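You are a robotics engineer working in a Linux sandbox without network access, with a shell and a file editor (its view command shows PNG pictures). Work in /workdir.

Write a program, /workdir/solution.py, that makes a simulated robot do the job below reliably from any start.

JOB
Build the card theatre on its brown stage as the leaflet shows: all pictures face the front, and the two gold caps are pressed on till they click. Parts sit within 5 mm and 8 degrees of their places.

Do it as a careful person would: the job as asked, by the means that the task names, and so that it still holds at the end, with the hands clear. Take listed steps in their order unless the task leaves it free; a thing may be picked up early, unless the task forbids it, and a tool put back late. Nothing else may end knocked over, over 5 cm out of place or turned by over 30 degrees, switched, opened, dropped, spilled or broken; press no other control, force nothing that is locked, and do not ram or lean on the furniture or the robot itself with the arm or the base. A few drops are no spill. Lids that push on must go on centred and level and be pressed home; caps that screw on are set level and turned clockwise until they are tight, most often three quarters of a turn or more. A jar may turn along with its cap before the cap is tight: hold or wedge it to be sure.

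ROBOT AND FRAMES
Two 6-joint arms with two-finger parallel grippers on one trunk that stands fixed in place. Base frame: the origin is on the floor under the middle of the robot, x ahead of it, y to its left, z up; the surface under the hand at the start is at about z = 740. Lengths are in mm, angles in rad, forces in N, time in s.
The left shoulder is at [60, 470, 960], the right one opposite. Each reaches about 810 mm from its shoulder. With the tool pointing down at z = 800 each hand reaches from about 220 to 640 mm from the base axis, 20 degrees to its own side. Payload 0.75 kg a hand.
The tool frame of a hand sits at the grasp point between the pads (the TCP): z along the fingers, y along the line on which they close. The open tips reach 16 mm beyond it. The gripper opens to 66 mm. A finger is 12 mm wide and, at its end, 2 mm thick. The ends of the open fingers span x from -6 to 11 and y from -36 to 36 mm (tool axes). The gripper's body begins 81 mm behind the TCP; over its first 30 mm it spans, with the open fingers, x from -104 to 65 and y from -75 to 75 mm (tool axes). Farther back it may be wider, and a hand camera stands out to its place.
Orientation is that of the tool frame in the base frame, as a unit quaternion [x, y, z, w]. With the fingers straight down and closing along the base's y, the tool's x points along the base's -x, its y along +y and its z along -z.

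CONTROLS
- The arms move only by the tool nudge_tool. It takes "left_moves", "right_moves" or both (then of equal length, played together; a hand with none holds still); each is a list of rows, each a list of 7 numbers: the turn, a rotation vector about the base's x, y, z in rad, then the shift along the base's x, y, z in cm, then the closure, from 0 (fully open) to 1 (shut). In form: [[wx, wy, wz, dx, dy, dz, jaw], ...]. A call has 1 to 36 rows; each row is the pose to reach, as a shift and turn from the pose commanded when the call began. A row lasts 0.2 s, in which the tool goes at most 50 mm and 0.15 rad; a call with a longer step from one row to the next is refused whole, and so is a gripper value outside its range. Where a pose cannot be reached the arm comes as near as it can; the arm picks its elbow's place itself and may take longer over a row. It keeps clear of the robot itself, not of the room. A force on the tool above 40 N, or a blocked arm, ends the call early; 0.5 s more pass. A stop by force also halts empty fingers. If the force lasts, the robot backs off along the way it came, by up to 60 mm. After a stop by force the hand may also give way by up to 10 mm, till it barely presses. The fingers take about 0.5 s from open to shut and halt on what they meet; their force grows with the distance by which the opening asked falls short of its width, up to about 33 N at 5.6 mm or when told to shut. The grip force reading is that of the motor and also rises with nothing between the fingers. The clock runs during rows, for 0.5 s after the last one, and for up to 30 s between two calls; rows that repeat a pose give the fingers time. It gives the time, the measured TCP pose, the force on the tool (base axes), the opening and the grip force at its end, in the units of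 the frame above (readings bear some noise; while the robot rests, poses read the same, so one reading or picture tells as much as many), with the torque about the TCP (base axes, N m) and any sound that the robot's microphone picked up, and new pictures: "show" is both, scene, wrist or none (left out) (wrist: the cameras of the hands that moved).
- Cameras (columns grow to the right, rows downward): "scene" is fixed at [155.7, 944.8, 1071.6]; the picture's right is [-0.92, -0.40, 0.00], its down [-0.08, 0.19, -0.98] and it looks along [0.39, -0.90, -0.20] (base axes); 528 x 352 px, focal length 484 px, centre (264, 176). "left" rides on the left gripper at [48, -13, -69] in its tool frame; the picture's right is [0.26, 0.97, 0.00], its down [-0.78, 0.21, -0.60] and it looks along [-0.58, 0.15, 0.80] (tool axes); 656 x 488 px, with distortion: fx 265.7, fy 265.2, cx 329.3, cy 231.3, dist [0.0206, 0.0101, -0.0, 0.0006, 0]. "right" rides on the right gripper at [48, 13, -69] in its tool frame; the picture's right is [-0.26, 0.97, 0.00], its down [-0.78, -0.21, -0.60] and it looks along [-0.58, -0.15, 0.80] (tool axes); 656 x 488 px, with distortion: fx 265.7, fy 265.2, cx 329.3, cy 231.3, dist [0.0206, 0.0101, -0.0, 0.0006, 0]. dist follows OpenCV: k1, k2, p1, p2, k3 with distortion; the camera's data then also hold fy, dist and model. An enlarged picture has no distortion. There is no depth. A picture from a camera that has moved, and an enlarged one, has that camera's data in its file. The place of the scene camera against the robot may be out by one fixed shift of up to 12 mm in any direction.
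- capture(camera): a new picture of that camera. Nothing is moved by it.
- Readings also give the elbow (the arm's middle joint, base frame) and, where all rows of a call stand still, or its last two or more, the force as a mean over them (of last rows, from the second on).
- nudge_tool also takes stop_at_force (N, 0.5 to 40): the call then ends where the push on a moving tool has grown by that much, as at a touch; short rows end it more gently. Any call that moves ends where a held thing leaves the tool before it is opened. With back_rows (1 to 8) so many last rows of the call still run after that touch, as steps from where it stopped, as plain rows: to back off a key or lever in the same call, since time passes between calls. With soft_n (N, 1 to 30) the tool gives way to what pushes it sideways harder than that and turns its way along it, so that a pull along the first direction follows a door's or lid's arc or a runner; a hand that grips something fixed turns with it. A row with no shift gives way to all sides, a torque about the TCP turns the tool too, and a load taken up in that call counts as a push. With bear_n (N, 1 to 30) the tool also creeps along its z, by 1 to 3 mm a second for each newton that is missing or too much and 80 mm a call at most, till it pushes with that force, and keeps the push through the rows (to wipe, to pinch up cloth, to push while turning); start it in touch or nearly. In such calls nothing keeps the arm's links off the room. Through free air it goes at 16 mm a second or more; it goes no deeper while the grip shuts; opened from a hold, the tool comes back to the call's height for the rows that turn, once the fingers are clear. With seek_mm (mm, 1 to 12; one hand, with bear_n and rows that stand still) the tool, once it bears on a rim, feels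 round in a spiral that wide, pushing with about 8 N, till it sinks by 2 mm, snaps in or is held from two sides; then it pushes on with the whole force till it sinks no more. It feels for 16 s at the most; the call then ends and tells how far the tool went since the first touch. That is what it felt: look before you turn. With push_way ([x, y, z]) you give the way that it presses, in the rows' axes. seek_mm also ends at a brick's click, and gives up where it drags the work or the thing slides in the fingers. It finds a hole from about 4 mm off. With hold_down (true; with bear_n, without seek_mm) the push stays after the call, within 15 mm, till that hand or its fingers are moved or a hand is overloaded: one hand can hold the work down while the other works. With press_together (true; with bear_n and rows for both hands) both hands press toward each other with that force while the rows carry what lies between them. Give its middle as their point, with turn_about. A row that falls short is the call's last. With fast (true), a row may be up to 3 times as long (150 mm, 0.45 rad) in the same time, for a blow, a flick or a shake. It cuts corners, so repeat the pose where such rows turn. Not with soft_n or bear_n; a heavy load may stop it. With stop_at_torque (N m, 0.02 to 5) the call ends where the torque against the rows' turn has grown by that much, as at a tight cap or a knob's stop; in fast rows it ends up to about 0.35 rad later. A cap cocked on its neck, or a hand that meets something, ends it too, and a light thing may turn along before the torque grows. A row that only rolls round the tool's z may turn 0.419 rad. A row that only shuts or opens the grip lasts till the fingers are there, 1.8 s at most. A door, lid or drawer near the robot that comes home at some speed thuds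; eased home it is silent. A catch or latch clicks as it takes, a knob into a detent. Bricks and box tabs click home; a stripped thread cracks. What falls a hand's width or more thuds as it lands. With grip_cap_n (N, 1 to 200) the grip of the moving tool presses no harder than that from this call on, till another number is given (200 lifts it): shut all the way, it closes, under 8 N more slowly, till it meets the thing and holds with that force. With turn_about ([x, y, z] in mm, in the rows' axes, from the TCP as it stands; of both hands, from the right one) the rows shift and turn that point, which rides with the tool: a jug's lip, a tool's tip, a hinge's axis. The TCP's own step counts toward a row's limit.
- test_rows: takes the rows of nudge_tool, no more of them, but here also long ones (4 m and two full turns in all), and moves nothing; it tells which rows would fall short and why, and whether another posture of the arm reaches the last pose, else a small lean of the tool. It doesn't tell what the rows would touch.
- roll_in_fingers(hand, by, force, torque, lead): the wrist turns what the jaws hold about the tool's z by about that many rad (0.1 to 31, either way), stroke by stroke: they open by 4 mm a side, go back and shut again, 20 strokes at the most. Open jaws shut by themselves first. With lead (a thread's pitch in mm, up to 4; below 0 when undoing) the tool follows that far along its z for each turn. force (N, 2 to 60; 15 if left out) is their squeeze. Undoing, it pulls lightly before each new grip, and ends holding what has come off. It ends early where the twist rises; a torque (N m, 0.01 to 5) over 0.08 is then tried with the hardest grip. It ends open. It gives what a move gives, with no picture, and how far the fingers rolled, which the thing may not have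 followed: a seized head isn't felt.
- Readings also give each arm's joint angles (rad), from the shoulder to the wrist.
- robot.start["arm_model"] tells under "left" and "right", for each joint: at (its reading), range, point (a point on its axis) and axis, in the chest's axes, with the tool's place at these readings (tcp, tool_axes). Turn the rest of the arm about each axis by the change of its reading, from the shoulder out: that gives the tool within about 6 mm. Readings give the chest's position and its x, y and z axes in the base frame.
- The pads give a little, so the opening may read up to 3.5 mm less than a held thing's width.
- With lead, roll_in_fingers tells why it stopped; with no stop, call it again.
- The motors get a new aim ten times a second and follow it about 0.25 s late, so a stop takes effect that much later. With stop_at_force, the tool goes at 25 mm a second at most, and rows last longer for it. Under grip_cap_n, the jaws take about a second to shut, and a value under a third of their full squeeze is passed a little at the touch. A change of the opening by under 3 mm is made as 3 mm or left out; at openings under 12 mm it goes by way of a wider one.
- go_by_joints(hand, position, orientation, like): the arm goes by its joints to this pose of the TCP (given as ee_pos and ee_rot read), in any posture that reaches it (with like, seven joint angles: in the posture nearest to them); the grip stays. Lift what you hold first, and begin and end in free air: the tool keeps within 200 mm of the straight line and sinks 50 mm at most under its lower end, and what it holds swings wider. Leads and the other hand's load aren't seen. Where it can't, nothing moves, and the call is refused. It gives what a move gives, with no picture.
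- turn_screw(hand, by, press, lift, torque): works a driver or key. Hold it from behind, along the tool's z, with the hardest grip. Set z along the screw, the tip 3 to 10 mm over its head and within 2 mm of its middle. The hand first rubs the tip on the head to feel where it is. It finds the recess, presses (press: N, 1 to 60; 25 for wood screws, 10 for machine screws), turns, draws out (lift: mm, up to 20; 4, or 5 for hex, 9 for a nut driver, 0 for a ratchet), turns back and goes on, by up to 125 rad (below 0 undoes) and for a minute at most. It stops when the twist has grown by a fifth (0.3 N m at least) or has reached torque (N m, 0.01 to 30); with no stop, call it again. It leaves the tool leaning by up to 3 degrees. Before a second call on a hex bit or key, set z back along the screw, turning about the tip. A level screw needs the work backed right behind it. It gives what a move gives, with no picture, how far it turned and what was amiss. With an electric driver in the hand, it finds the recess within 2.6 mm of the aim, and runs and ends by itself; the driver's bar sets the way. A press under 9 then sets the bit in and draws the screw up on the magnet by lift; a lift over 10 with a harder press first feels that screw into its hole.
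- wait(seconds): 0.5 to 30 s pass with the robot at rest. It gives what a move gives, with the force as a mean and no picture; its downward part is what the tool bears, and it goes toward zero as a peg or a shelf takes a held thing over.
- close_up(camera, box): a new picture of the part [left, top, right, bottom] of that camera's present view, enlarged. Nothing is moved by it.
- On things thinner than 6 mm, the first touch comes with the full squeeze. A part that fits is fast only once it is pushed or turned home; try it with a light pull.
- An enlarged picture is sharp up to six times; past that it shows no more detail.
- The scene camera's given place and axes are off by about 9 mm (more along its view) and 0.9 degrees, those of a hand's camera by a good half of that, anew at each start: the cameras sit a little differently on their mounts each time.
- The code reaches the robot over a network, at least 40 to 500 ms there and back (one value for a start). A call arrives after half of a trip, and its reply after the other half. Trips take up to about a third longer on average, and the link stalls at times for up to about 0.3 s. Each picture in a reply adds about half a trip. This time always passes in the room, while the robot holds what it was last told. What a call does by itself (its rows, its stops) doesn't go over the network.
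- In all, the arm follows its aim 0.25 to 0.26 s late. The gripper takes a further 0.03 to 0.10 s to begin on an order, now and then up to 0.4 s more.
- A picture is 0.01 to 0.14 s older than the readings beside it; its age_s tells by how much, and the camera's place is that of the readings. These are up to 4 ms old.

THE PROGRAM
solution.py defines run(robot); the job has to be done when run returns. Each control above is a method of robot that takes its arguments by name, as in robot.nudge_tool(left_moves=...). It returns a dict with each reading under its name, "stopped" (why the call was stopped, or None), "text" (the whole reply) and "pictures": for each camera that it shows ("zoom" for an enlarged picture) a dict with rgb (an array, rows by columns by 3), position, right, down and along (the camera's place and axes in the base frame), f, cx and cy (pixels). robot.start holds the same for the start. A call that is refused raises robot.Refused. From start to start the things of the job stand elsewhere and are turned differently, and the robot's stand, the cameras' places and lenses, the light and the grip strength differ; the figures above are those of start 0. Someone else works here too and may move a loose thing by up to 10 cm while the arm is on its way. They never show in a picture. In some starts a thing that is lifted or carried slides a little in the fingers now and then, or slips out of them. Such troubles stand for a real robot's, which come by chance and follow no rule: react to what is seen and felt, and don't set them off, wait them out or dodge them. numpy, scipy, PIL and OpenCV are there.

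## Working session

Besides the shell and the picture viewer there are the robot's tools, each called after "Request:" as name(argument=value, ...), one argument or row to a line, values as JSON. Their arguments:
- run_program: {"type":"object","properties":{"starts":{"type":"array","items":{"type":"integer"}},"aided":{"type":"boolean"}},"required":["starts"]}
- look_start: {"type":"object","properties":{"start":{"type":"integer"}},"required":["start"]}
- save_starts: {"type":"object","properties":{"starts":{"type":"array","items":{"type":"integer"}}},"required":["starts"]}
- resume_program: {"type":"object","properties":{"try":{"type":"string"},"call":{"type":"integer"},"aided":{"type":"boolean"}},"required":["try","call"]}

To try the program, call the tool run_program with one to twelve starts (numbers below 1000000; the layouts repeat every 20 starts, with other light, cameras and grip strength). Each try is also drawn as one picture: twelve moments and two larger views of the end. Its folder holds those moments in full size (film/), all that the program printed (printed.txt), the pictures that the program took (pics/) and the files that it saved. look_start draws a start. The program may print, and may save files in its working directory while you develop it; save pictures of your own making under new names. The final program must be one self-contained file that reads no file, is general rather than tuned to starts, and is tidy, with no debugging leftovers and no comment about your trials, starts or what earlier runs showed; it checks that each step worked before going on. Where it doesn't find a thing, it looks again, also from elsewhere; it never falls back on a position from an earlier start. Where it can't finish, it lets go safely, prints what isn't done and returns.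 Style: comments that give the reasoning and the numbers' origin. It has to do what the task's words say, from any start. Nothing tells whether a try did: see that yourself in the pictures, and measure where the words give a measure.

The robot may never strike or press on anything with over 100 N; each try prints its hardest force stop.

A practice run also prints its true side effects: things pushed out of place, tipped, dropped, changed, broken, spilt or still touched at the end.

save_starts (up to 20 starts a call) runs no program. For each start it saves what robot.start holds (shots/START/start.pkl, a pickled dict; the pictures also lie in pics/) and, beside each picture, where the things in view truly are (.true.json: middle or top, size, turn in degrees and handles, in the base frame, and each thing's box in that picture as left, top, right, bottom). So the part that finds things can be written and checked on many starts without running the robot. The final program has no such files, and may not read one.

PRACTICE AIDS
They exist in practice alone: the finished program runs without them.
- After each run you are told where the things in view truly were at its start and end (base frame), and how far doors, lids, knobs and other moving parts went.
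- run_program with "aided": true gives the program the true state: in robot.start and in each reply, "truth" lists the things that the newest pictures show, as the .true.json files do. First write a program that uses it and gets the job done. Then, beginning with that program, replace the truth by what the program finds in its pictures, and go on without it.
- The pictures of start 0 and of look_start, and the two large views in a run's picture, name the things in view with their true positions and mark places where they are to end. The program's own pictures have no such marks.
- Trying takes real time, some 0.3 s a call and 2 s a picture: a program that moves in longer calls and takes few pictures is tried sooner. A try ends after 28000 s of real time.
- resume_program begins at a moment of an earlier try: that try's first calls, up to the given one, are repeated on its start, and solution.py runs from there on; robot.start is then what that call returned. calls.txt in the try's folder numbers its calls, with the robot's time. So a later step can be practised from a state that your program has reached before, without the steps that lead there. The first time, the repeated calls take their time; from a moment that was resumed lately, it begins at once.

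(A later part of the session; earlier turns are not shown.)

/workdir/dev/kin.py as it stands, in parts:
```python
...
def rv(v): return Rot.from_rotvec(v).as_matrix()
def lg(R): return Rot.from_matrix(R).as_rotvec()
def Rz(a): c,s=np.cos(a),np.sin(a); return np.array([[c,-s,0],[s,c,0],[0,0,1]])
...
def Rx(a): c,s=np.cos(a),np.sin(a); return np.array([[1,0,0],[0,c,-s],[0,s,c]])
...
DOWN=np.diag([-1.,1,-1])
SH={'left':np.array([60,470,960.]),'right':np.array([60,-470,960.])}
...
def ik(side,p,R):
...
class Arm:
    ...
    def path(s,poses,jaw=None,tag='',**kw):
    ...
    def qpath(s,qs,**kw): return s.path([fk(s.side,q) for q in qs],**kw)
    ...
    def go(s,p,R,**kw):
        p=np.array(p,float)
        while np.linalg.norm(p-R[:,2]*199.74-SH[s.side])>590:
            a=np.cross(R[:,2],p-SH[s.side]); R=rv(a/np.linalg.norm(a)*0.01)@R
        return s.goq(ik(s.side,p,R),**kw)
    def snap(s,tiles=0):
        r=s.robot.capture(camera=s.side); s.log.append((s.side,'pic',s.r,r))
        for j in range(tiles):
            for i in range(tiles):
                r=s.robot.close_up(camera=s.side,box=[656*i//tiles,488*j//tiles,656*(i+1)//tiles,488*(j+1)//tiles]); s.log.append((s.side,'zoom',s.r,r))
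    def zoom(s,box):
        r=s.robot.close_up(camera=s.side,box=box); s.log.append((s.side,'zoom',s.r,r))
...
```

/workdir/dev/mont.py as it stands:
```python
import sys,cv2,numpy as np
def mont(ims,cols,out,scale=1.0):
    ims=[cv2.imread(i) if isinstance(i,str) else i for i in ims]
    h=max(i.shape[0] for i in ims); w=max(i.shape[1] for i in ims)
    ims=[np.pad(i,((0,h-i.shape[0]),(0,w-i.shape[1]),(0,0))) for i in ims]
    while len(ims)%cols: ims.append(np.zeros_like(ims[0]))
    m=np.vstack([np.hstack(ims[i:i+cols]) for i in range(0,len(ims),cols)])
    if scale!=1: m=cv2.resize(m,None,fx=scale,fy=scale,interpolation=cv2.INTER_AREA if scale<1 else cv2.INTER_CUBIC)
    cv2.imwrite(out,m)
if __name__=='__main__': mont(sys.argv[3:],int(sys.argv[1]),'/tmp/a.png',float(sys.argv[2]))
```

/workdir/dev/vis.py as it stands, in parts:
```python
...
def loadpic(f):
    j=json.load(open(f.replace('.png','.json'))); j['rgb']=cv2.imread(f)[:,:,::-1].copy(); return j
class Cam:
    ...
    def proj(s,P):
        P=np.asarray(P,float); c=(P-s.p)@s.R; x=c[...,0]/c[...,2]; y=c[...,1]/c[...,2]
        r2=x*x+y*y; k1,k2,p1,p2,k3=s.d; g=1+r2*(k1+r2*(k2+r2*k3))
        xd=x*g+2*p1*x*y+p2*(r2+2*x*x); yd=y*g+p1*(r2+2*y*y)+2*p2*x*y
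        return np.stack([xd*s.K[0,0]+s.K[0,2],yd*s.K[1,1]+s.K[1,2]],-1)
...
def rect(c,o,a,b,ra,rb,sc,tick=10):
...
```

View /tmp/a.png

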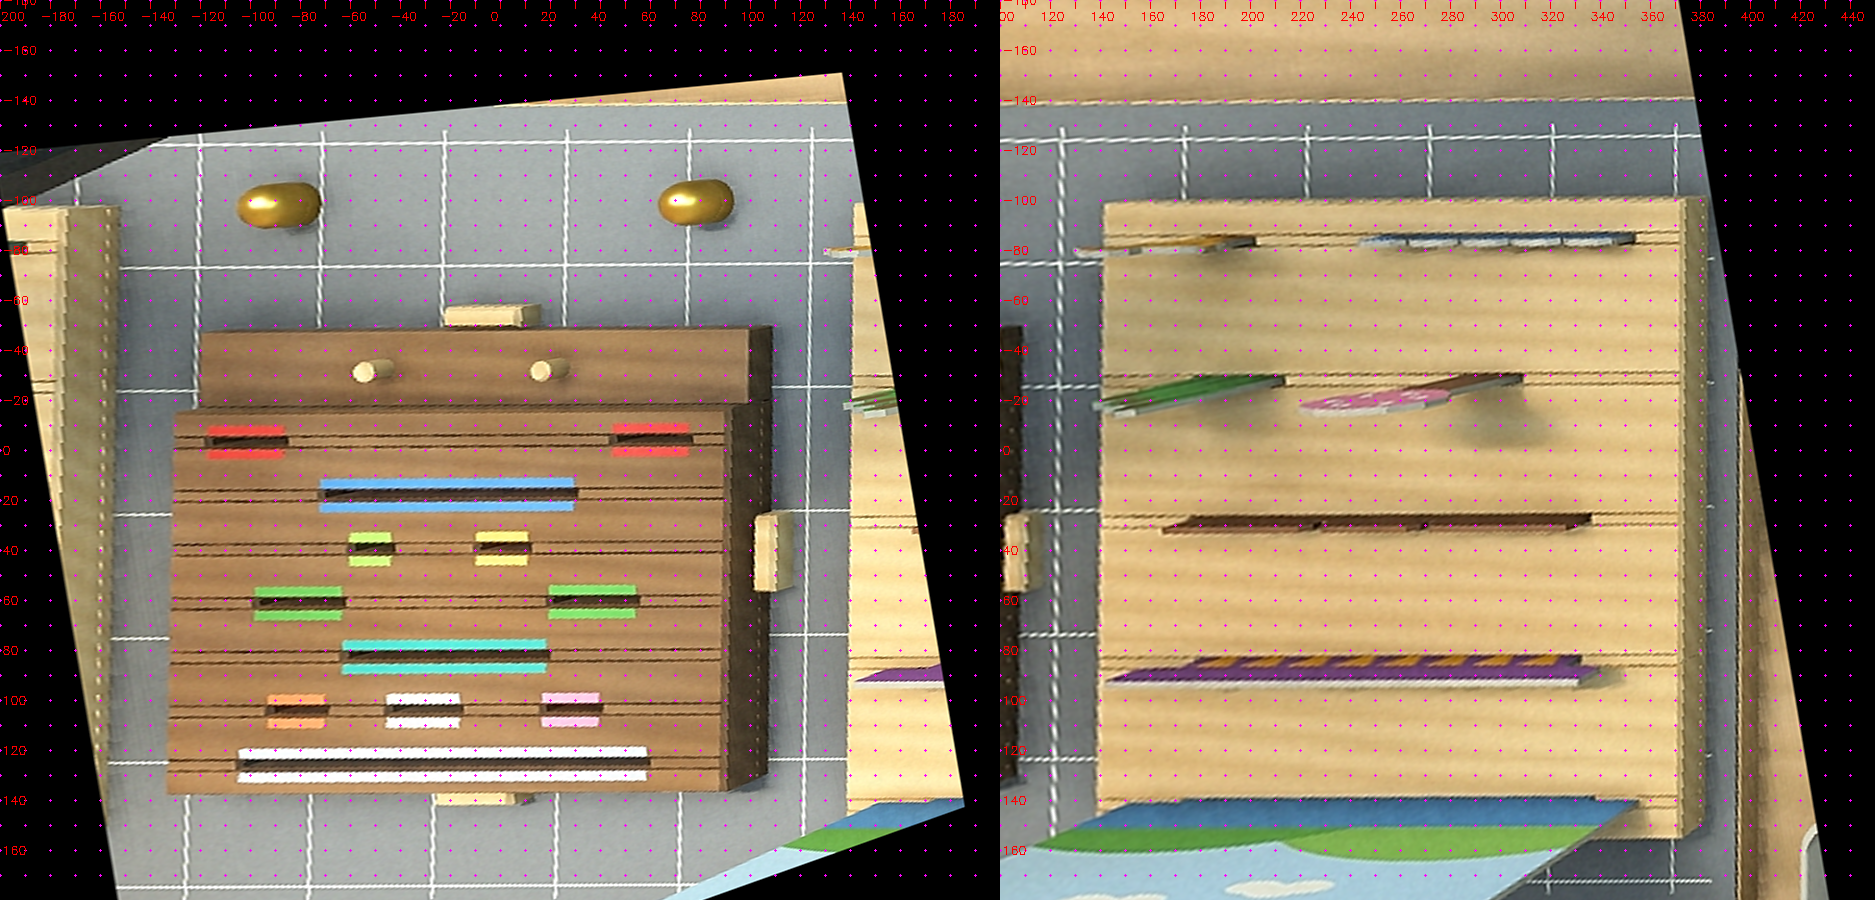

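```bash
cd /workdir && cat >> dev/vis.py <<'E'
from scipy import ndimage as ndi
def gridsegs():
    S=[([x,-385,756],[x,385,756]) for x in range(-150,151,50)]+[([-155,y,756],[155,y,756]) for y in range(-375,376,50)]
    P=[];T=[]
    for a,b in S:
        a,b=np.array(a,float),np.array(b,float); n=int(np.linalg.norm(b-a)/2)
        for t in (np.arange(n)+.5)/n:
            p=a+(b-a)*t
            if (-84<p[0]<114 and abs(p[1])<118) or (abs(p[0])<130 and 150<abs(p[1])<395): continue
            P.append(p);T.append((b-a)/np.linalg.norm(b-a))
    return np.array(P),np.array(T)
def fitgrid(cams,ranges=(12,8,4,2,1,1)):
    P,T=gridsegs()
    for rg in ranges:
        A=[];b=[]
        for c in cams:
            g=cv2.GaussianBlur(c.img.astype(np.float32),(0,0),1.0); h,w=g.shape[:2]
            z=((P-c.p)@c.R)[:,2]; uv=c.proj(P); ok=(z>20)&(uv[:,0]>8)&(uv[:,0]<w-8)&(uv[:,1]>8)&(uv[:,1]<h-8)
            for p,t,u,zz in zip(P[ok],T[ok],uv[ok],z[ok]):
                d=c.proj(p+t*.1)-u; d/=np.linalg.norm(d); n=np.array([-d[1],d[0]]); sc=c.K[0,0]/zz
                o=np.arange(-int(rg*sc*2+20),int(rg*sc*2+21))*.5; q=(u+o[:,None]*n).astype(np.float32)
                pr=cv2.remap(g,q[None,:,0],q[None,:,1],cv2.INTER_LINEAR)[0]; k=int(max(5,sc*2.4)); k=min(k,18)
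                y=pr.mean(1); s=np.minimum(y-np.roll(y,k),y-np.roll(y,-k)); s[:19]=0;s[-19:]=0; i=s.argmax()
                if s[i]<15: continue
                if max(pr[i-k,0]-pr[i-k,2],pr[i+k,0]-pr[i+k,2])>12 or y[i-k]<70 or y[i+k]<70: continue
                ww=np.maximum(y[i-k:i+k+1]-max(y[i-k],y[i+k]),0); off=(o[i-k:i+k+1]*ww).sum()/ww.sum()
                J=np.array([n@(c.proj(p+e*.01)-u)/.01 for e in np.eye(3)])
                A.append(-np.r_[J,np.cross(p-c.p,J)]/sc); b.append(off/sc)
        A=np.array(A);b=np.array(b);w=np.ones(len(b))
        for it in range(10):
            x=np.linalg.lstsq(A*w[:,None],b*w,rcond=None)[0]; r=b-A@x; s=1.5*np.median(abs(r)); w=1/np.sqrt(1+(r/s/2)**4)
        for c in cams: c.p=c.p+x[:3]; c.R=rv(x[3:])@c.R
    return len(b),s
def zooms(d,k,origin):
    fs=sorted(glob.glob(d+'/pics/*.png')); i=[j for j,f in enumerate(fs) if os.path.basename(f).startswith('%03d_'%k)][0]; out=[]
    for f in fs[i+1:]:
        if 'zoom' not in f: break
        out.append(Cam(loadpic(f),origin))
    return out
def rectm(cams,*a,**k): return np.max([rect(c,*a,**k) for c in cams],0)
E
cat > /tmp/a.py <<'E'
import sys; sys.path.insert(0,'/workdir/dev')
from vis import *
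C={}
for k in (19,26,33,69,76):
    cs=zooms('runs/010_start9',k,(400,-65,0)); p,R=cs[0].p.copy(),cs[0].R.copy()
    print(k,fitgrid(cs,(20,15,10,8,4,2,1,1)),(cs[0].p-p)@R,lg(R.T@cs[0].R)/D); C[k]=cs
cs=[Cam(loadpic(f'runs/004_start6/pics/0{i}_zoom.png'),(500,-15,0)) for i in (14,15,16)]
for c in cs: c.p[0]-=27
print(fitgrid(cs)); C['s6']=cs
pickle.dump(C,open('/tmp/C.pkl','wb'))
cv2.imwrite('/tmp/a.png',rectm(C[33],[0,0,774],[0,1,0],[1,0,0],(-125,125),(-90,120),6))
E
python3 /tmp/a.py
```

```text
19 (295, np.float64(0.015574732000488974)) [ 7.4  -4.37  7.8 ] [-2.39 -4.36  2.58]
26 (188, np.float64(0.07858701716675812)) [ 7.67 -4.25  8.34] [-2.48 -4.55  2.82]
33 (112, np.float64(1.115274599149198)) [ -5.21 -11.68  11.68] [ 0.54  3.35 -0.15]
69 (279, np.float64(0.02067939676929223)) [1.72 2.16 4.68] [-1.67  1.35 -1.67]
76 (530, np.float64(0.04547121442174193)) [-0.63 -0.02  5.5 ] [-1.21 -0.14 -2.97]
(1666, np.float64(0.10900756946581883))
```

View /tmp/a.png

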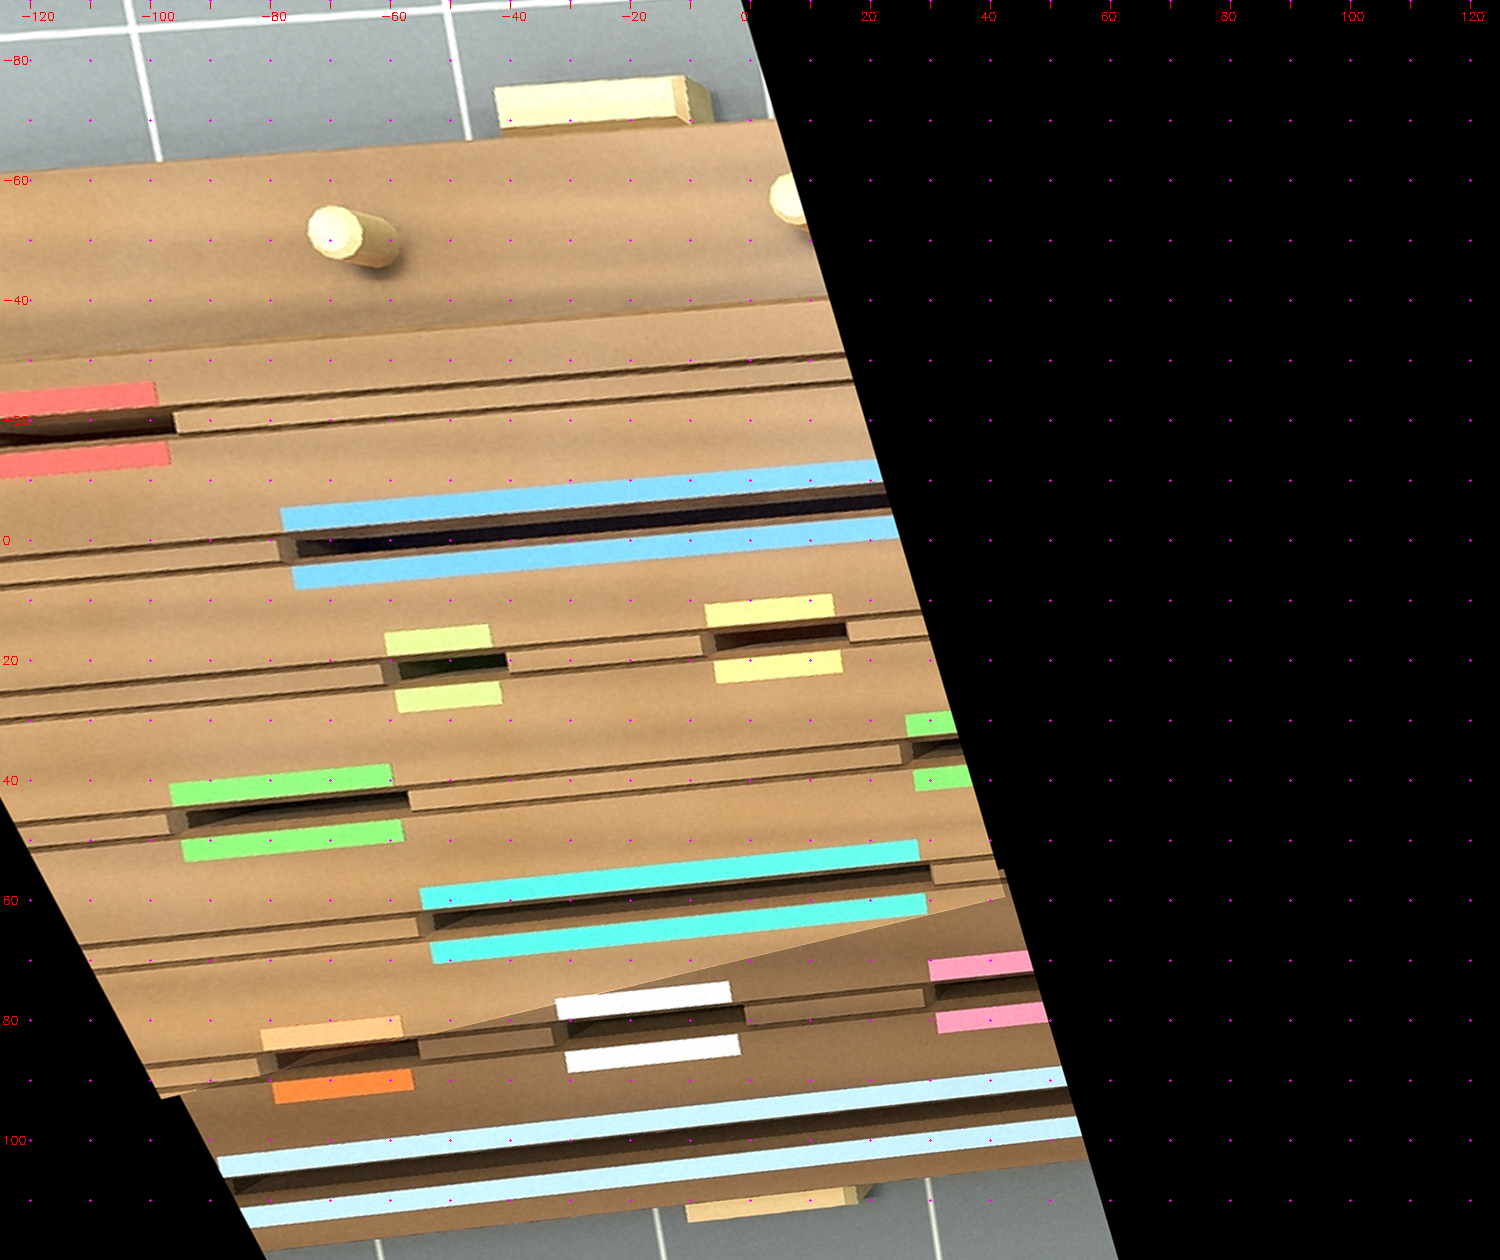

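```bash
cd /workdir && cat > /tmp/a.py <<'E'
import sys; sys.path.insert(0,'/workdir/dev')
from vis import *
C=pickle.load(open('/tmp/C.pkl','rb'))
for k in (5,12,33,40,48,55,62):
    cs=zooms('runs/010_start9',k,(400,-65,0)); p,R=cs[0].p.copy(),cs[0].R.copy()
    t,w=([7.4,-4.3,8],[-2.4,-4.4,2.6]) if k<45 else ([1,1,5],[-1.5,0.7,-2.2])
    for c in cs: c.p=p+R@t; c.R=R@rv(np.array(w)*D)
    print(k,fitgrid(cs,(20,15,10,8,4,2,1,1)),(cs[0].p-p)@R,lg(R.T@cs[0].R)/D); C[k]=cs
pickle.dump(C,open('/tmp/C.pkl','wb'))
def edges(cs,o,a,r,wd,z=774,th=8):
    b=np.cross([0,0,1],a); out=[]
    for c in cs:
        im=rect(c,o+[z],a,b,r,(-wd,wd),20,tick=0).astype(float); ok=(im.sum(2).min(0)>0); ok=ndi.binary_erosion(ok,iterations=20)
        g=np.linalg.norm(ndi.gaussian_filter1d(im.mean(0),2,axis=0,order=1),axis=1)*ok
        out+=[round(r[0]+i/20,2) for i in range(1,len(g)-1) if g[i]>g[i-1] and g[i]>=g[i+1] and g[i]>th/2]
    return sorted(out)
for k in (19,33,76):
    print(k,C[k][0].p)
    print('x@-80',edges(C[k],[0,-85],[1,0,0],(-60,-20),3))
    print('x@-12',edges(C[k],[0,-12],[1,0,0],(-25,115),3))
    for X in (-35,-13,9,31,53,75,97): print(X,edges(C[k],[X-4.5,0],[0,1,0],(-115,115),0.7,th=6))
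cv2.imwrite('/tmp/a.png',rectm(C[33],[0,0,774],[0,1,0],[1,0,0],(-125,75),(-90,120),5))
E
python3 /tmp/a.py
```

```text
5 (141, np.float64(0.022069842861975282)) [-40.42 -23.89  10.39] [-2.19 -0.22  5.04]
12 (117, np.float64(0.013990803337297221)) [-43.26 -11.48  -3.2 ] [-1.8   0.47  4.65]
numpy/_core/fromnumeric.py:3860: RuntimeWarning: Mean of empty slice.
  return _methods._mean(a, axis=axis, dtype=dtype,
numpy/_core/_methods.py:144: RuntimeWarning: invalid value encountered in scalar divide
  ret = ret.dtype.type(ret / rcount)
Traceback (most recent call last):
  File "/tmp/a.py", line 8, in <module>
    print(k,fitgrid(cs,(20,15,10,8,4,2,1,1)),(cs[0].p-p)@R,lg(R.T@cs[0].R)/D); C[k]=cs
            ~~~~~~~^^^^^^^^^^^^^^^^^^^^^^^^^
  File "/workdir/dev/vis.py", line 71, in fitgrid
    for c in cams: c.p=c.p+x[:3]; c.R=rv(x[3:])@c.R
                       ~~~^~~~~~
ValueError: operands could not be broadcast together with shapes (3,) (0,) 
```

```bash
cd /workdir && cat >> dev/vis.py <<'E'
def edges(cs,o,a,r,wd,z=774,th=8):
    b=np.cross([0,0,1],a); out=[]
    for c in cs:
        im=rect(c,o+[z],a,b,r,(-wd,wd),20,tick=0).astype(float); ok=(im.sum(2).min(0)>0); ok=ndi.binary_erosion(ok,iterations=20)
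        g=np.linalg.norm(ndi.gaussian_filter1d(im.mean(0),2,axis=0,order=1),axis=1)*ok
        out+=[round(r[0]+i/20,2) for i in range(1,len(g)-1) if g[i]>g[i-1] and g[i]>=g[i+1] and g[i]>th/2]
    return sorted(out)
E
cat > /tmp/a.py <<'E'
import sys; sys.path.insert(0,'/workdir/dev')
from vis import *
C=pickle.load(open('/tmp/C.pkl','rb'))
for k in (19,69,76):
    print(k,C[k][0].p)
    print('x@-85',edges(C[k],[0,-85],[1,0,0],(-60,-20),3))
    print('x@-12',edges(C[k],[0,-12],[1,0,0],(-25,115),3))
    for X in (-35,-13,9,31,53,75,97): print(X,edges(C[k],[X-4.5,0],[0,1,0],(-115,115),0.7,th=4))
cv2.imwrite('/tmp/a.png',np.hstack([rectm(C[76],[0,0,774],[0,1,0],[1,0,0],(-125,125),(-130,130),3),rect(C['s6'][2],[0,0,770],[0,1,0],[1,0,0],(140,410),(-130,130),3)]))
E
python3 /tmp/a.py
```

```text
19 [   0.98   -9.21 1012.13]
x@-85 [-45.0, -44.1, -39.7, -36.25, -35.9, -34.4, -32.7, -31.45, -31.0, -30.5, -26.65]
x@-12 [-18.55, -15.1, -14.7, -14.2, -12.65, -10.4, -9.9, -9.25, -5.45, 6.1, 6.55, 7.0, 7.65, 8.1, 10.45, 10.9, 11.35, 12.0, 27.35, 27.8, 28.2, 28.85, 29.3, 31.65, 32.1, 32.55, 33.2, 45.2, 48.5, 48.95, 51.35, 52.75, 54.5, 58.25, 66.35, 70.2, 70.6, 70.9, 73.8, 75.3, 75.75, 79.55, 87.65, 91.4, 91.75, 92.0, 92.0, 94.85, 94.9, 97.05, 97.5, 100.8, 101.2, 105.05, 105.5, 109.5]
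-35 [-95.5, -65.0]
-13 [-50.0]
9 [-38.3, -37.9, -37.55, -21.95, -21.55, -21.2, 12.25, 12.65]
31 [-75.35, -40.85]
53 [-39.95, -13.1, -9.2, -8.8, -3.35, 0.55, 1.05, 23.45, 23.9]
75 [-69.7, -69.35, -54.25, -51.75, -49.25, -46.85, -46.05, -27.45, -22.0, -21.75, -20.8, -19.15, -18.65, -18.3, -18.0, -15.4, -10.45, -7.75, -7.1, -4.7, 0.85, 3.2, 3.7, 4.25, 6.45, 6.85, 7.2]
97 [-36.75]
69 [  10.28    5.82 1012.94]
x@-85 []
x@-12 [-18.6, -14.65, -12.1, -10.35, -9.85, -9.25, -5.45, 6.55, 7.6, 10.9, 11.4, 11.95, 27.8, 28.3, 28.85, 32.1, 32.6, 33.2, 45.15, 48.95, 49.9, 51.9, 52.85, 54.45, 58.3, 66.3, 70.2, 71.0, 73.85, 73.9, 75.7, 75.7, 79.55, 87.55, 91.35, 92.05, 94.9, 96.95, 100.7, 105.0, 105.5, 110.1]
-35 [65.7, 66.05]
-13 [50.75]
9 [-22.05, -21.65, 11.7, 12.1, 32.55, 32.95]
31 [-41.35, 41.55]
53 [-40.5, 40.65]
75 [-47.35, -47.15, -46.15, -22.3, -4.35, 6.3, 38.0, 38.7, 39.5]
97 []
76 [   8.6  -136.7  1004.29]
x@-85 []
x@-12 [-18.4, -14.5, -12.0, -10.2, -9.1, -5.2, 6.75, 7.8, 11.1, 11.65, 12.15, 28.0, 29.0, 32.3, 32.8, 33.4, 45.35, 49.2, 50.1, 50.75, 51.8, 53.0, 54.65, 58.5, 66.5, 66.55, 70.4, 71.15, 72.4, 74.05, 75.9, 79.75, 87.8, 91.6, 92.2, 95.1, 97.15, 100.95, 105.2, 105.65, 109.75]
-35 [66.45, 96.95, 110.8]
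-13 [51.7, 110.7]
9 [-21.0, -20.45, 12.55, 13.1, 33.55, 34.15, 110.8]
31 [42.05, 42.5, 76.9, 110.7]
53 [41.6, 110.3, 110.75]
75 [-21.2, -17.85, -13.3, -7.3, 4.45, 4.45, 5.7, 6.4, 7.3, 7.3, 7.75, 38.4, 40.55, 62.85, 110.2]
97 [80.35, 83.4, 110.3]
```

View /tmp/a.png

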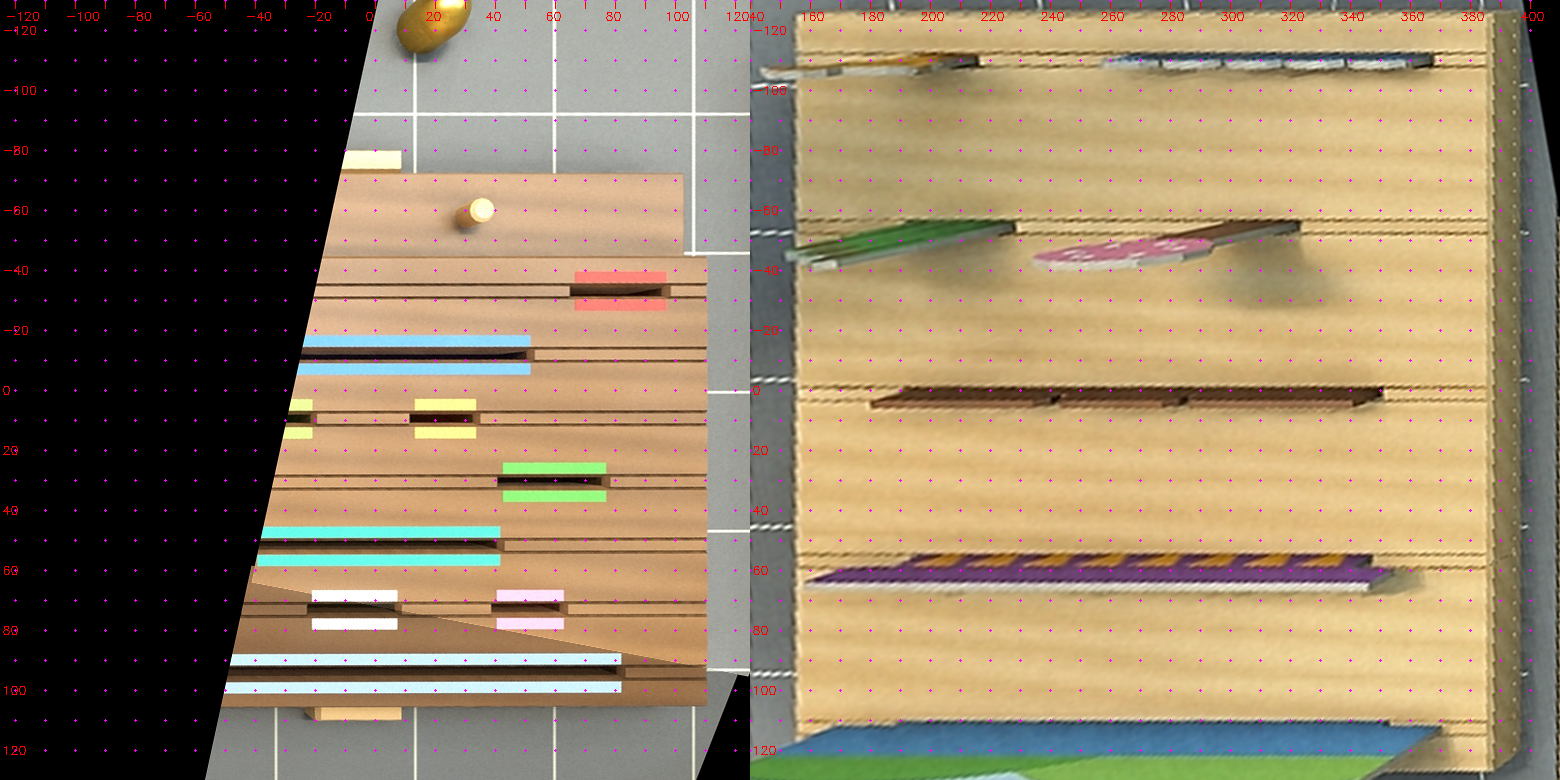

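```bash
cd /workdir && cat >> dev/kin.py <<'E'
def mount(side):
    s=1 if side=='left' else -1
    R=np.array([[.258*s,.966,0],[-.776,.207*s,-.596],[-.576,.154*s,.803]]).T; u,_,v=np.linalg.svd(R)
    return np.array([48,-13*s,-69.]),u@v
def look_at(side,c,t,up=(0,0,-1),pitch=28):
    c=np.array(c,float); z=np.array(t)-c; z/=np.linalg.norm(z); x=np.cross(z,up); x/=np.linalg.norm(x)
    Rc=np.array([x,np.cross(z,x),z]).T@Rx(-pitch*D)
    m,M=mount(side); R=Rc@M.T
    return c-R@m,R
E
cat dev/kin.py > solution.py; cat >> solution.py <<'E'
def main(robot,log):
    L=Arm(robot,'left',log); R=Arm(robot,'right',log)
    def strip(A,w=164,cols=(1,2),rows=(0,1),y0=0):
        robot.wait(seconds=3)
        A.snap()
        for j in rows:
          for i in cols: A.zoom([i*w,y0+j*100,i*w+w,y0+j*100+122])
    for A,sg,y in((L,1,257),(R,-1,-287)):
        A.go([480,y,960],DOWN)
        for j in (0,0.5,1):
            A.qpath([A.q]*5,jaw=j); A.snap()
            for x in (164,328): A.zoom([x,130,x+164,252])
        A.go([400,y,1000],DOWN)
        A.go(*look_at(A.side,[240,y,960],[480,y,800])); strip(A,cols=(0,1,2,3))
        A.go(*look_at(A.side,[270,y,860],[420,y,800])); strip(A,cols=(0,1,2,3))
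        A.go(*look_at(A.side,[300,y,980],[610,y,820]))
        A.go(*look_at(A.side,[420,y,930],[610,y,820])); strip(A,cols=(0,1,2,3))
        A.go([350,y,1050],DOWN)
    L.go([350,120,950],DOWN)
    R.go(*look_at('right',[350,-230,1000],[350,120,1050])); strip(R)
    L.go([350,120,950],Rz(90*D)@DOWN); strip(R)
    L.qpath([L.q]*5,jaw=0); strip(R)
E
python3 -c "
import sys; sys.path.insert(0,'dev')
from kin import *
for side,y in(('left',257),('right',-287)):
  for c,t in (([240,y,960],[480,y,800]),([270,y,860],[420,y,800]),([420,y,930],[610,y,820])):
    p,R=look_at(side,c,t); print(p,R[:,2],p-200*R[:,2],ik(side,p,R))
p,R=look_at('right',[350,-230,1000],[350,120,1050]);print(p,ik('right',p,R))
"
```

```text
[324.51 257.17 950.38] [ 0.74 -0.   -0.67] [ 176.53  257.19 1084.92] [-1.07 -0.18  2.4   1.11  0.81 -1.57]
[354.68 257.17 867.99] [ 0.86 -0.   -0.51] [182.15 257.19 969.16] [-1.05  0.21  2.5   1.81  0.88 -2.39]
[504.95 257.17 925.73] [ 0.78 -0.   -0.62] [ 348.76  257.19 1050.66] [-0.63  0.23  2.02  1.38  0.49 -1.52]
[ 324.51 -287.17  950.38] [ 0.74  0.   -0.67] [ 176.53 -287.19 1084.92] [ 1.   -0.27  2.49 -1.12  0.76  1.54]
[ 354.68 -287.17  867.99] [ 0.86  0.   -0.51] [ 182.15 -287.19  969.16] [ 0.98  0.16  2.59 -1.91  0.86  2.45]
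[ 504.95 -287.17  925.73] [ 0.78  0.   -0.62] [ 348.76 -287.19 1050.66] [ 0.56  0.18  2.09 -1.45  0.43  1.55]
[ 350.17 -160.61 1049.18] [ 0.36  0.1   2.21  1.81  1.3  -2.6 ]
```

Request:
run_program(
  starts=[6],
  aided=true,
)

```text
start 6: the program ran to its end; ended at 134 s after 120 calls; force stops 0; side effects: none; picture: runs/011_start6/film.png
truly, at the start (base frame, mm): blue waves card middle [390.0, 302.0, 775.0], turned -90.0 degrees; teal waves card middle [390.0, -227.0, 779.0], turned -90.0 degrees; duck figure middle [390.0, 189.0, 790.0], turned -90.0 degrees; frog figure middle [390.0, -307.0, 787.0], turned -90.0 degrees; boat figure middle [390.0, -367.0, 797.0], turned -90.0 degrees; reeds card middle [445.0, 197.0, 800.0], turned -90.0 degrees; reeds card middle [445.0, -227.0, 800.0], turned -90.0 degrees; blossom tree middle [443.0, 297.0, 808.0], turned -90.0 degrees; autumn tree middle [443.0, -327.0, 808.0], turned -90.0 degrees; backdrop middle [608.0, 257.0, 827.0], turned -90.0 degrees; curtain arch middle [613.0, -287.0, 827.0], turned -90.0 degrees; roof rail middle [500.0, 257.0, 773.0], turned -90.0 degrees; roof rail middle [500.0, -287.0, 773.0], turned -90.0 degrees; purple bunting card middle [555.0, 257.0, 779.0], turned -90.0 degrees; cream bunting card middle [555.0, -287.0, 779.0], turned -90.0 degrees; footlight cap middle [375.0, 69.0, 765.0], turned -90.0 degrees
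truly, at the end (base frame, mm): blue waves card middle [390.0, 302.0, 775.0], turned -90.0 degrees; duck figure middle [390.0, 189.0, 790.0], turned -90.0 degrees; reeds card middle [445.0, 197.0, 800.0], turned -90.0 degrees; blossom tree middle [443.0, 297.0, 808.0], turned -90.0 degrees; autumn tree middle [443.0, -327.0, 808.0], turned -90.0 degrees; backdrop middle [608.0, 257.0, 827.0], turned -90.0 degrees; curtain arch middle [613.0, -287.0, 827.0], turned -90.0 degrees; roof rail middle [500.0, 257.0, 773.0], turned -90.0 degrees; roof rail middle [500.0, -287.0, 773.0], turned -90.0 degrees; purple bunting card middle [555.0, 257.0, 779.0], turned -90.0 degrees; cream bunting card middle [555.0, -287.0, 779.0], turned -90.0 degrees; footlight cap middle [375.0, 69.0, 765.0], turned -90.0 degrees; footlight cap middle [375.0, -99.0, 765.0], turned -90.0 degrees; theatre board middle [500.0, -15.0, 757.0], turned -90.0 degrees; theatre stage middle [515.0, -15.0, 765.0], turned -90.0 degrees
```

```bash
cd /workdir && rm -f /tmp/a.png; ls runs/011_start6/pics/*.png | grep -v 000_ | grep -v zoom | xargs -n1 basename | tr '\n' ' '; python3 dev/mont.py 5 0.55 $(ls runs/011_start6/pics/*.png | grep -v 000_ | grep -v zoom)
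```

```text
003_left.png 008_left.png 013_left.png 020_left.png 033_left.png 047_left.png 060_right.png 065_right.png 070_right.png 077_right.png 090_right.png 104_right.png 119_right.png 128_right.png 136_right.png 
```

View /tmp/a.png

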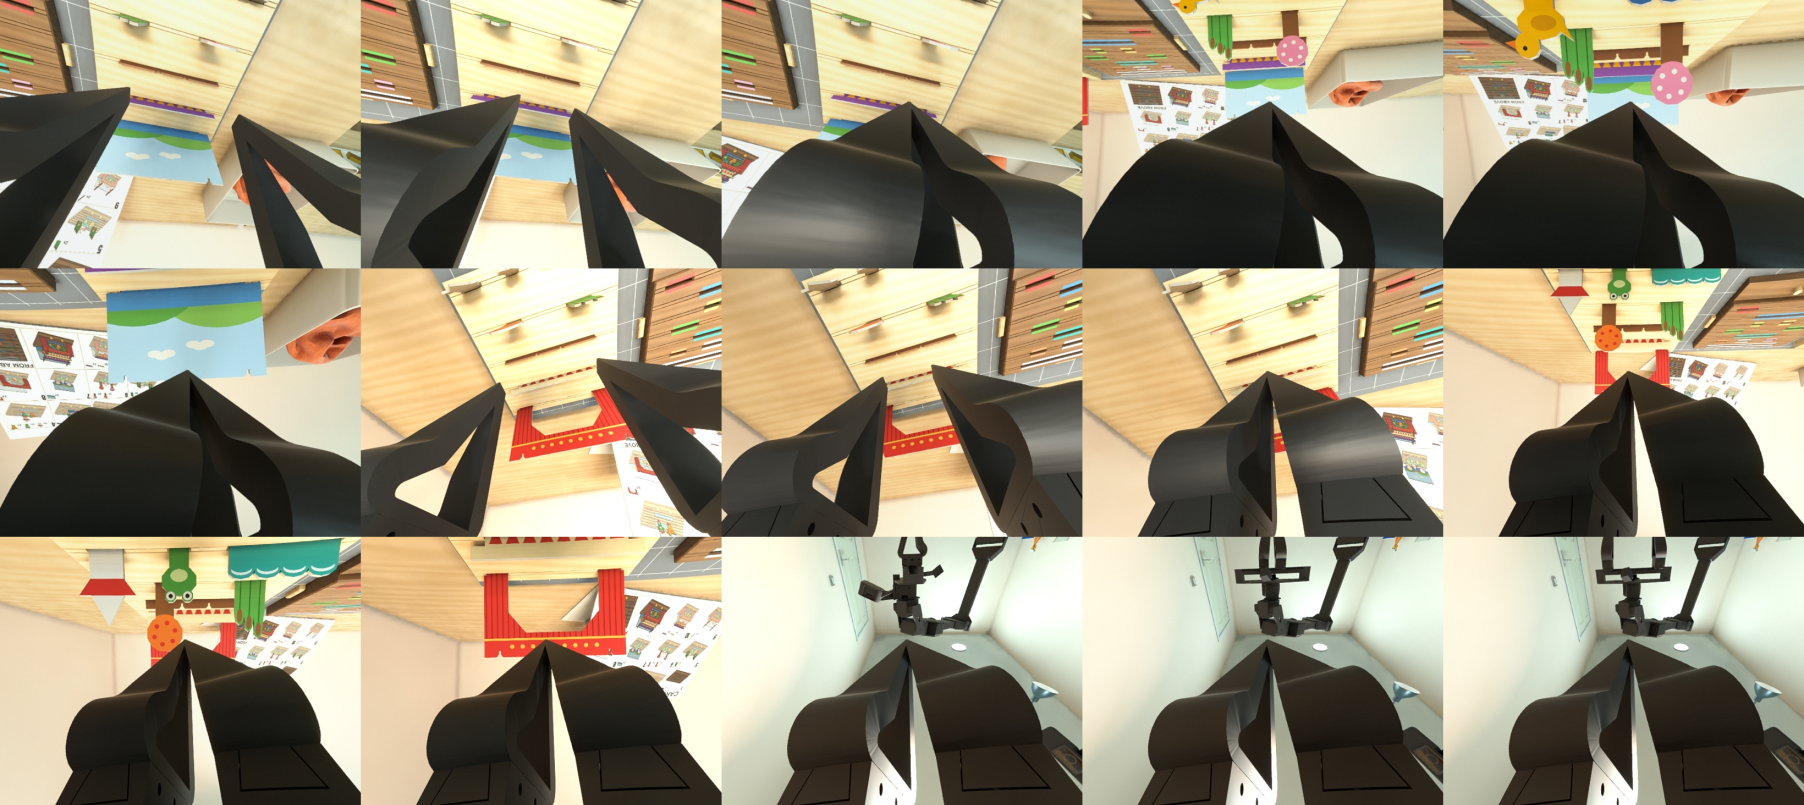

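```bash
cd /workdir && cat > /tmp/a.py <<'E'
import sys; sys.path.insert(0,'/workdir/dev')
from vis import *
d='runs/011_start6'
def st(k,box,sc,gam=0.55):
    cs=zooms(d,k,(0,0,0)); f=265.7
    u=np.arange(box[0],box[2],1/sc); v=np.arange(box[1],box[3],1/sc); U,V=np.meshgrid(u,v); out=np.zeros(U.shape+(3,),np.uint8)
    for c in cs:
        im=cv2.remap(c.img[:,:,::-1],((U-328.8)/f*c.K[0,0]+c.K[0,2]).astype('f4'),((V-230.8)/f*c.K[0,0]+c.K[1,2]).astype('f4'),cv2.INTER_LINEAR); out=np.maximum(out,im)
    return (255*(out/255.)**gam).astype(np.uint8)
mont([st(8,(220,150,440,250),3.6),st(13,(220,150,440,250),3.6),st(119,(220,0,440,130),3.6),st(128,(220,0,440,130),3.6)],2,'/tmp/a.png')
for s,t,a,r in pickle.load(open(d+'/log.pkl','rb')):
    if t=='pic': print(s,a[s+'_finger_gap'],end=';')
E
python3 /tmp/a.py
```

```text
left 66.1;left 32.9;left 0.0;left 0.0;left 0.0;left 0.0;right 66.1;right 32.9;right 0.0;right 0.0;right 0.0;right 0.0;right 0.0;right 0.0;right 0.0;
```

View /tmp/a.png

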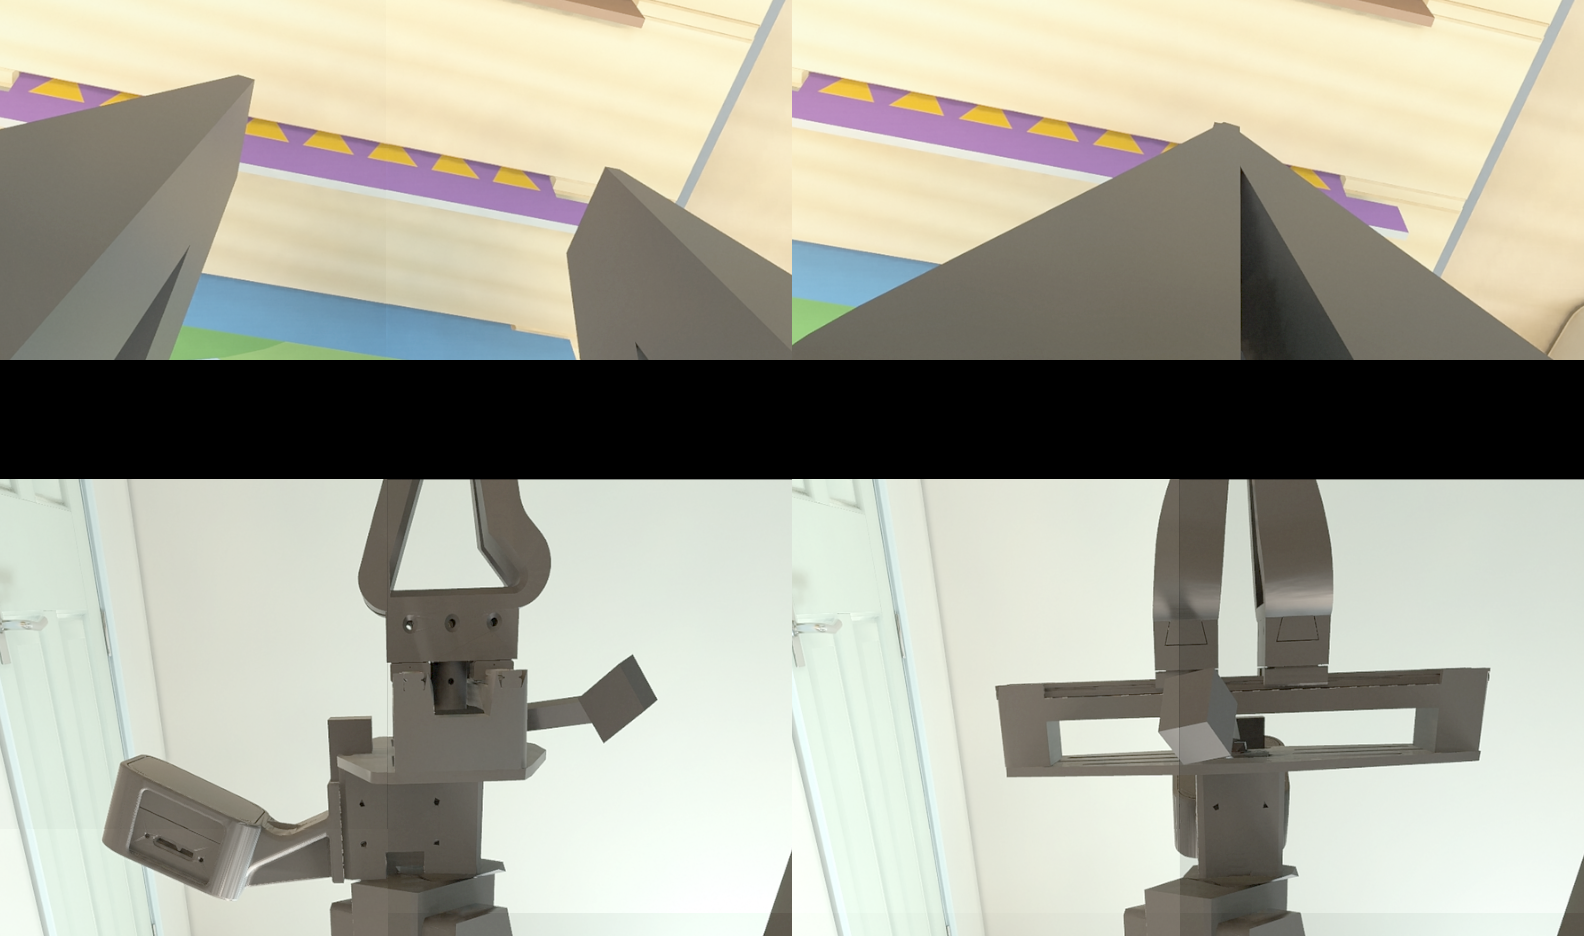

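```bash
cd /workdir && cat > dev/fitfinger.py <<'E'
import sys; sys.path.insert(0,'/workdir/dev')
from vis import *
from scipy.optimize import least_squares
d='runs/011_start6'
for k,side in ((3,'left'),(20,'left'),(60,'right'),(77,'right')):
    c=Cam(loadpic(f'{d}/pics/{k:03d}_{side}.png'))
    for z in zooms(d,k,(0,0,0))[:4]:
        h,w=z.img.shape[:2]; U,V=np.meshgrid(np.arange(w),np.arange(h))
        r=np.stack([(U-z.K[0,2])/z.K[0,0],(V-z.K[1,2])/z.K[1,1],U*0+1],-1)
        m=c.proj(c.p+100*r@c.R.T).astype('f4'); a=cv2.remap(c.img,m[...,0],m[...,1],cv2.INTER_CUBIC)
        g=lambda x:cv2.GaussianBlur(x[10:-10,10:-10,2].astype('f4'),(0,0),3)
        W=cv2.findTransformECC(g(z.img),g(a),np.eye(2,3,dtype='f4'),cv2.MOTION_TRANSLATION)[1]
        print(k,W[:,2]*265.7/z.K[0,0],end=' ')
    print()
def segs(g,gap,L=40):
    a,b,t,c,x1,dd,x0,e,ox=g; S=[]
    for s in(-1,1):
        f=lambda x,o,l:np.array([(x1+dd*l if x else x0-e*l)+s*ox,s*(gap/2+a+(t+c*l if o else b*l)),16-l])
        ins=np.mean([f(x,o,l) for x in(0,1) for o in(0,1) for l in(0,12)],0)
        S.append((f(1,1,3),f(1,1,L),ins,14))
        if gap>30: S+=[(f(0,0,2),f(0,0,L),ins,14),(f(0,0,0),f(1,0,0),ins,8),(f(1,0,0),f(1,1,0),ins,1)]
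    P=[];T=[];I=[]
    for A,B,i,n in S:
        for u in (np.arange(n)+1)/(n+1): P.append(A+(B-A)*u);T.append((B-A)/np.linalg.norm(B-A));I.append(i)
    return np.array(P),np.array(T),np.array(I)
G=[]
for side,ks in(('left',(3,8,13)),('right',(60,65,70))):
    v=[]
    for k,gap in zip(ks,(66.1,32.9,0)):
        v.append((Cam(loadpic(f'{d}/pics/{k:03d}_{side}.png')),gap)); v+=[(z,gap) for z in zooms(d,k,(0,0,0))]
    G.append((side,v))
for s in range(20):
    st=pickle.load(open(f'shots/{s}/start.pkl','rb'))
    for side in SH: G.append((side,[(Cam(st['pictures'][side]),66.0)]))
g=np.array([-1.5,.09,1.7,.4,6,.25,-6,.25,0]); X=np.zeros((len(G),6))
def setp(side,c,x):
    m,M=mount(side); c.p=m+x[:3]; c.R=rv(x[3:]/100)@M
def search(c,gap,rg):
    P,T,I=segs(g,gap); u=c.proj(P); t=c.proj(P+T*.1)-u; t/=np.linalg.norm(t,axis=1)[:,None]; n=np.c_[-t[:,1],t[:,0]]; n*=np.sign(((u-c.proj(I))*n).sum(1))[:,None]
    z=c.K[0,0]/265.7; o=np.arange(-rg*z-4,rg*z+4,.5); q=(u[:,None]+o[None,:,None]*n[:,None]).astype('f4')
    pr=cv2.remap(c.img.max(2).astype('f4'),q[...,0],q[...,1],cv2.INTER_LINEAR,borderMode=cv2.BORDER_REPLICATE); gr=ndi.gaussian_filter1d(pr,1.5,axis=1,order=1)
    s=gr*(np.roll(pr,5,1)<85)*(np.roll(pr,8,1)<85); s[:,:8]=0;s[:,-8:]=0; i=s.argmax(1).clip(1,len(o)-2); k=np.arange(len(i))
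    off=o[i]+.25*(gr[k,i-1]-gr[k,i+1])/np.minimum(gr[k,i-1]-2*gr[k,i]+gr[k,i+1],-1e-3)
    ok=(s[k,i]>6)&(u>3).all(1)&(u<np.array(c.img.shape[1::-1])-3).all(1)
    return ok,u+n*off[:,None],n/z
def res(gg,side,v,x,M):
    out=[]
    for (c,gap),(ok,u,n) in zip(v,M):
        setp(side,c,x); out.append(((c.proj(segs(gg,gap)[0])-u)*n).sum(1)[ok])
    return np.concatenate(out)
for it,rg in enumerate((30,25,20,15,10,8,5,3,2,2,2)):
    Ms=[]
    for (side,v),x in zip(G,X):
        for c,gap in v: setp(side,c,x)
        Ms.append([search(c,gap,rg) for c,gap in v])
    for inner in range(3):
        n=9+6*len(G); H=np.zeros((n,n)); b=np.zeros(n); al=[]
        for j,((side,v),x,M) in enumerate(zip(G,X,Ms)):
            r=res(g,side,v,x,M); J=np.array([(res(g+e[:9],side,v,x+e[9:],M)-r)/1e-3 for e in np.eye(15)*1e-3]).T
            w=1/(1+(r/(rg/6))**2)**2/(rg/6)**2; ix=np.r_[0:9,9+6*j:15+6*j]; H[np.ix_(ix,ix)]+=J.T@(J*w[:,None]); b[ix]+=J.T@(w*r); al.append(np.median(abs(r)))
        pr=np.r_[np.full(9,1e6 if it<2 else 1e-2),np.tile([1/25]*3+[1/25]*3,len(G))]; b[9:]+=pr[9:]*X.ravel()
        dx=-np.linalg.solve(H+np.diag(pr),b); g=g+dx[:9]; X+=dx[9:].reshape(-1,6)
print(g.round(4).tolist(),np.array(al))
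print(X[:14]); print(X[2::2].mean(0),X[3::2].mean(0),X.std(0),abs(X).max(0))
E
python3 dev/fitfinger.py
```

```text
3 [-0.12  0.19] 3 [0.07 0.34] 
20 [ 1.27 -0.03] 20 [ 0.01 -0.15] 20 [ 0.12 -0.08] 20 [-46.74   3.19] 
60 [0.06 0.25] 60 [0.28 0.32] Traceback (most recent call last):
  File "/workdir/dev/fitfinger.py", line 12, in <module>
    W=cv2.findTransformECC(g(z.img),g(a),np.eye(2,3,dtype='f4'),cv2.MOTION_TRANSLATION)[1]
      ~~~~~~~~~~~~~~~~~~~~^^^^^^^^^^^^^^^^^^^^^^^^^^^^^^^^^^^^^^^^^^^^^^^^^^^^^^^^^^^^^
cv2.error: OpenCV(4.12.0) /io/opencv/modules/video/src/ecc.cpp:589: error: (-7:Iterations do not converge) The algorithm stopped before its convergence. The correlation is going to be minimized. Images may be uncorrelated or non-overlapped in function 'findTransformECC'
```

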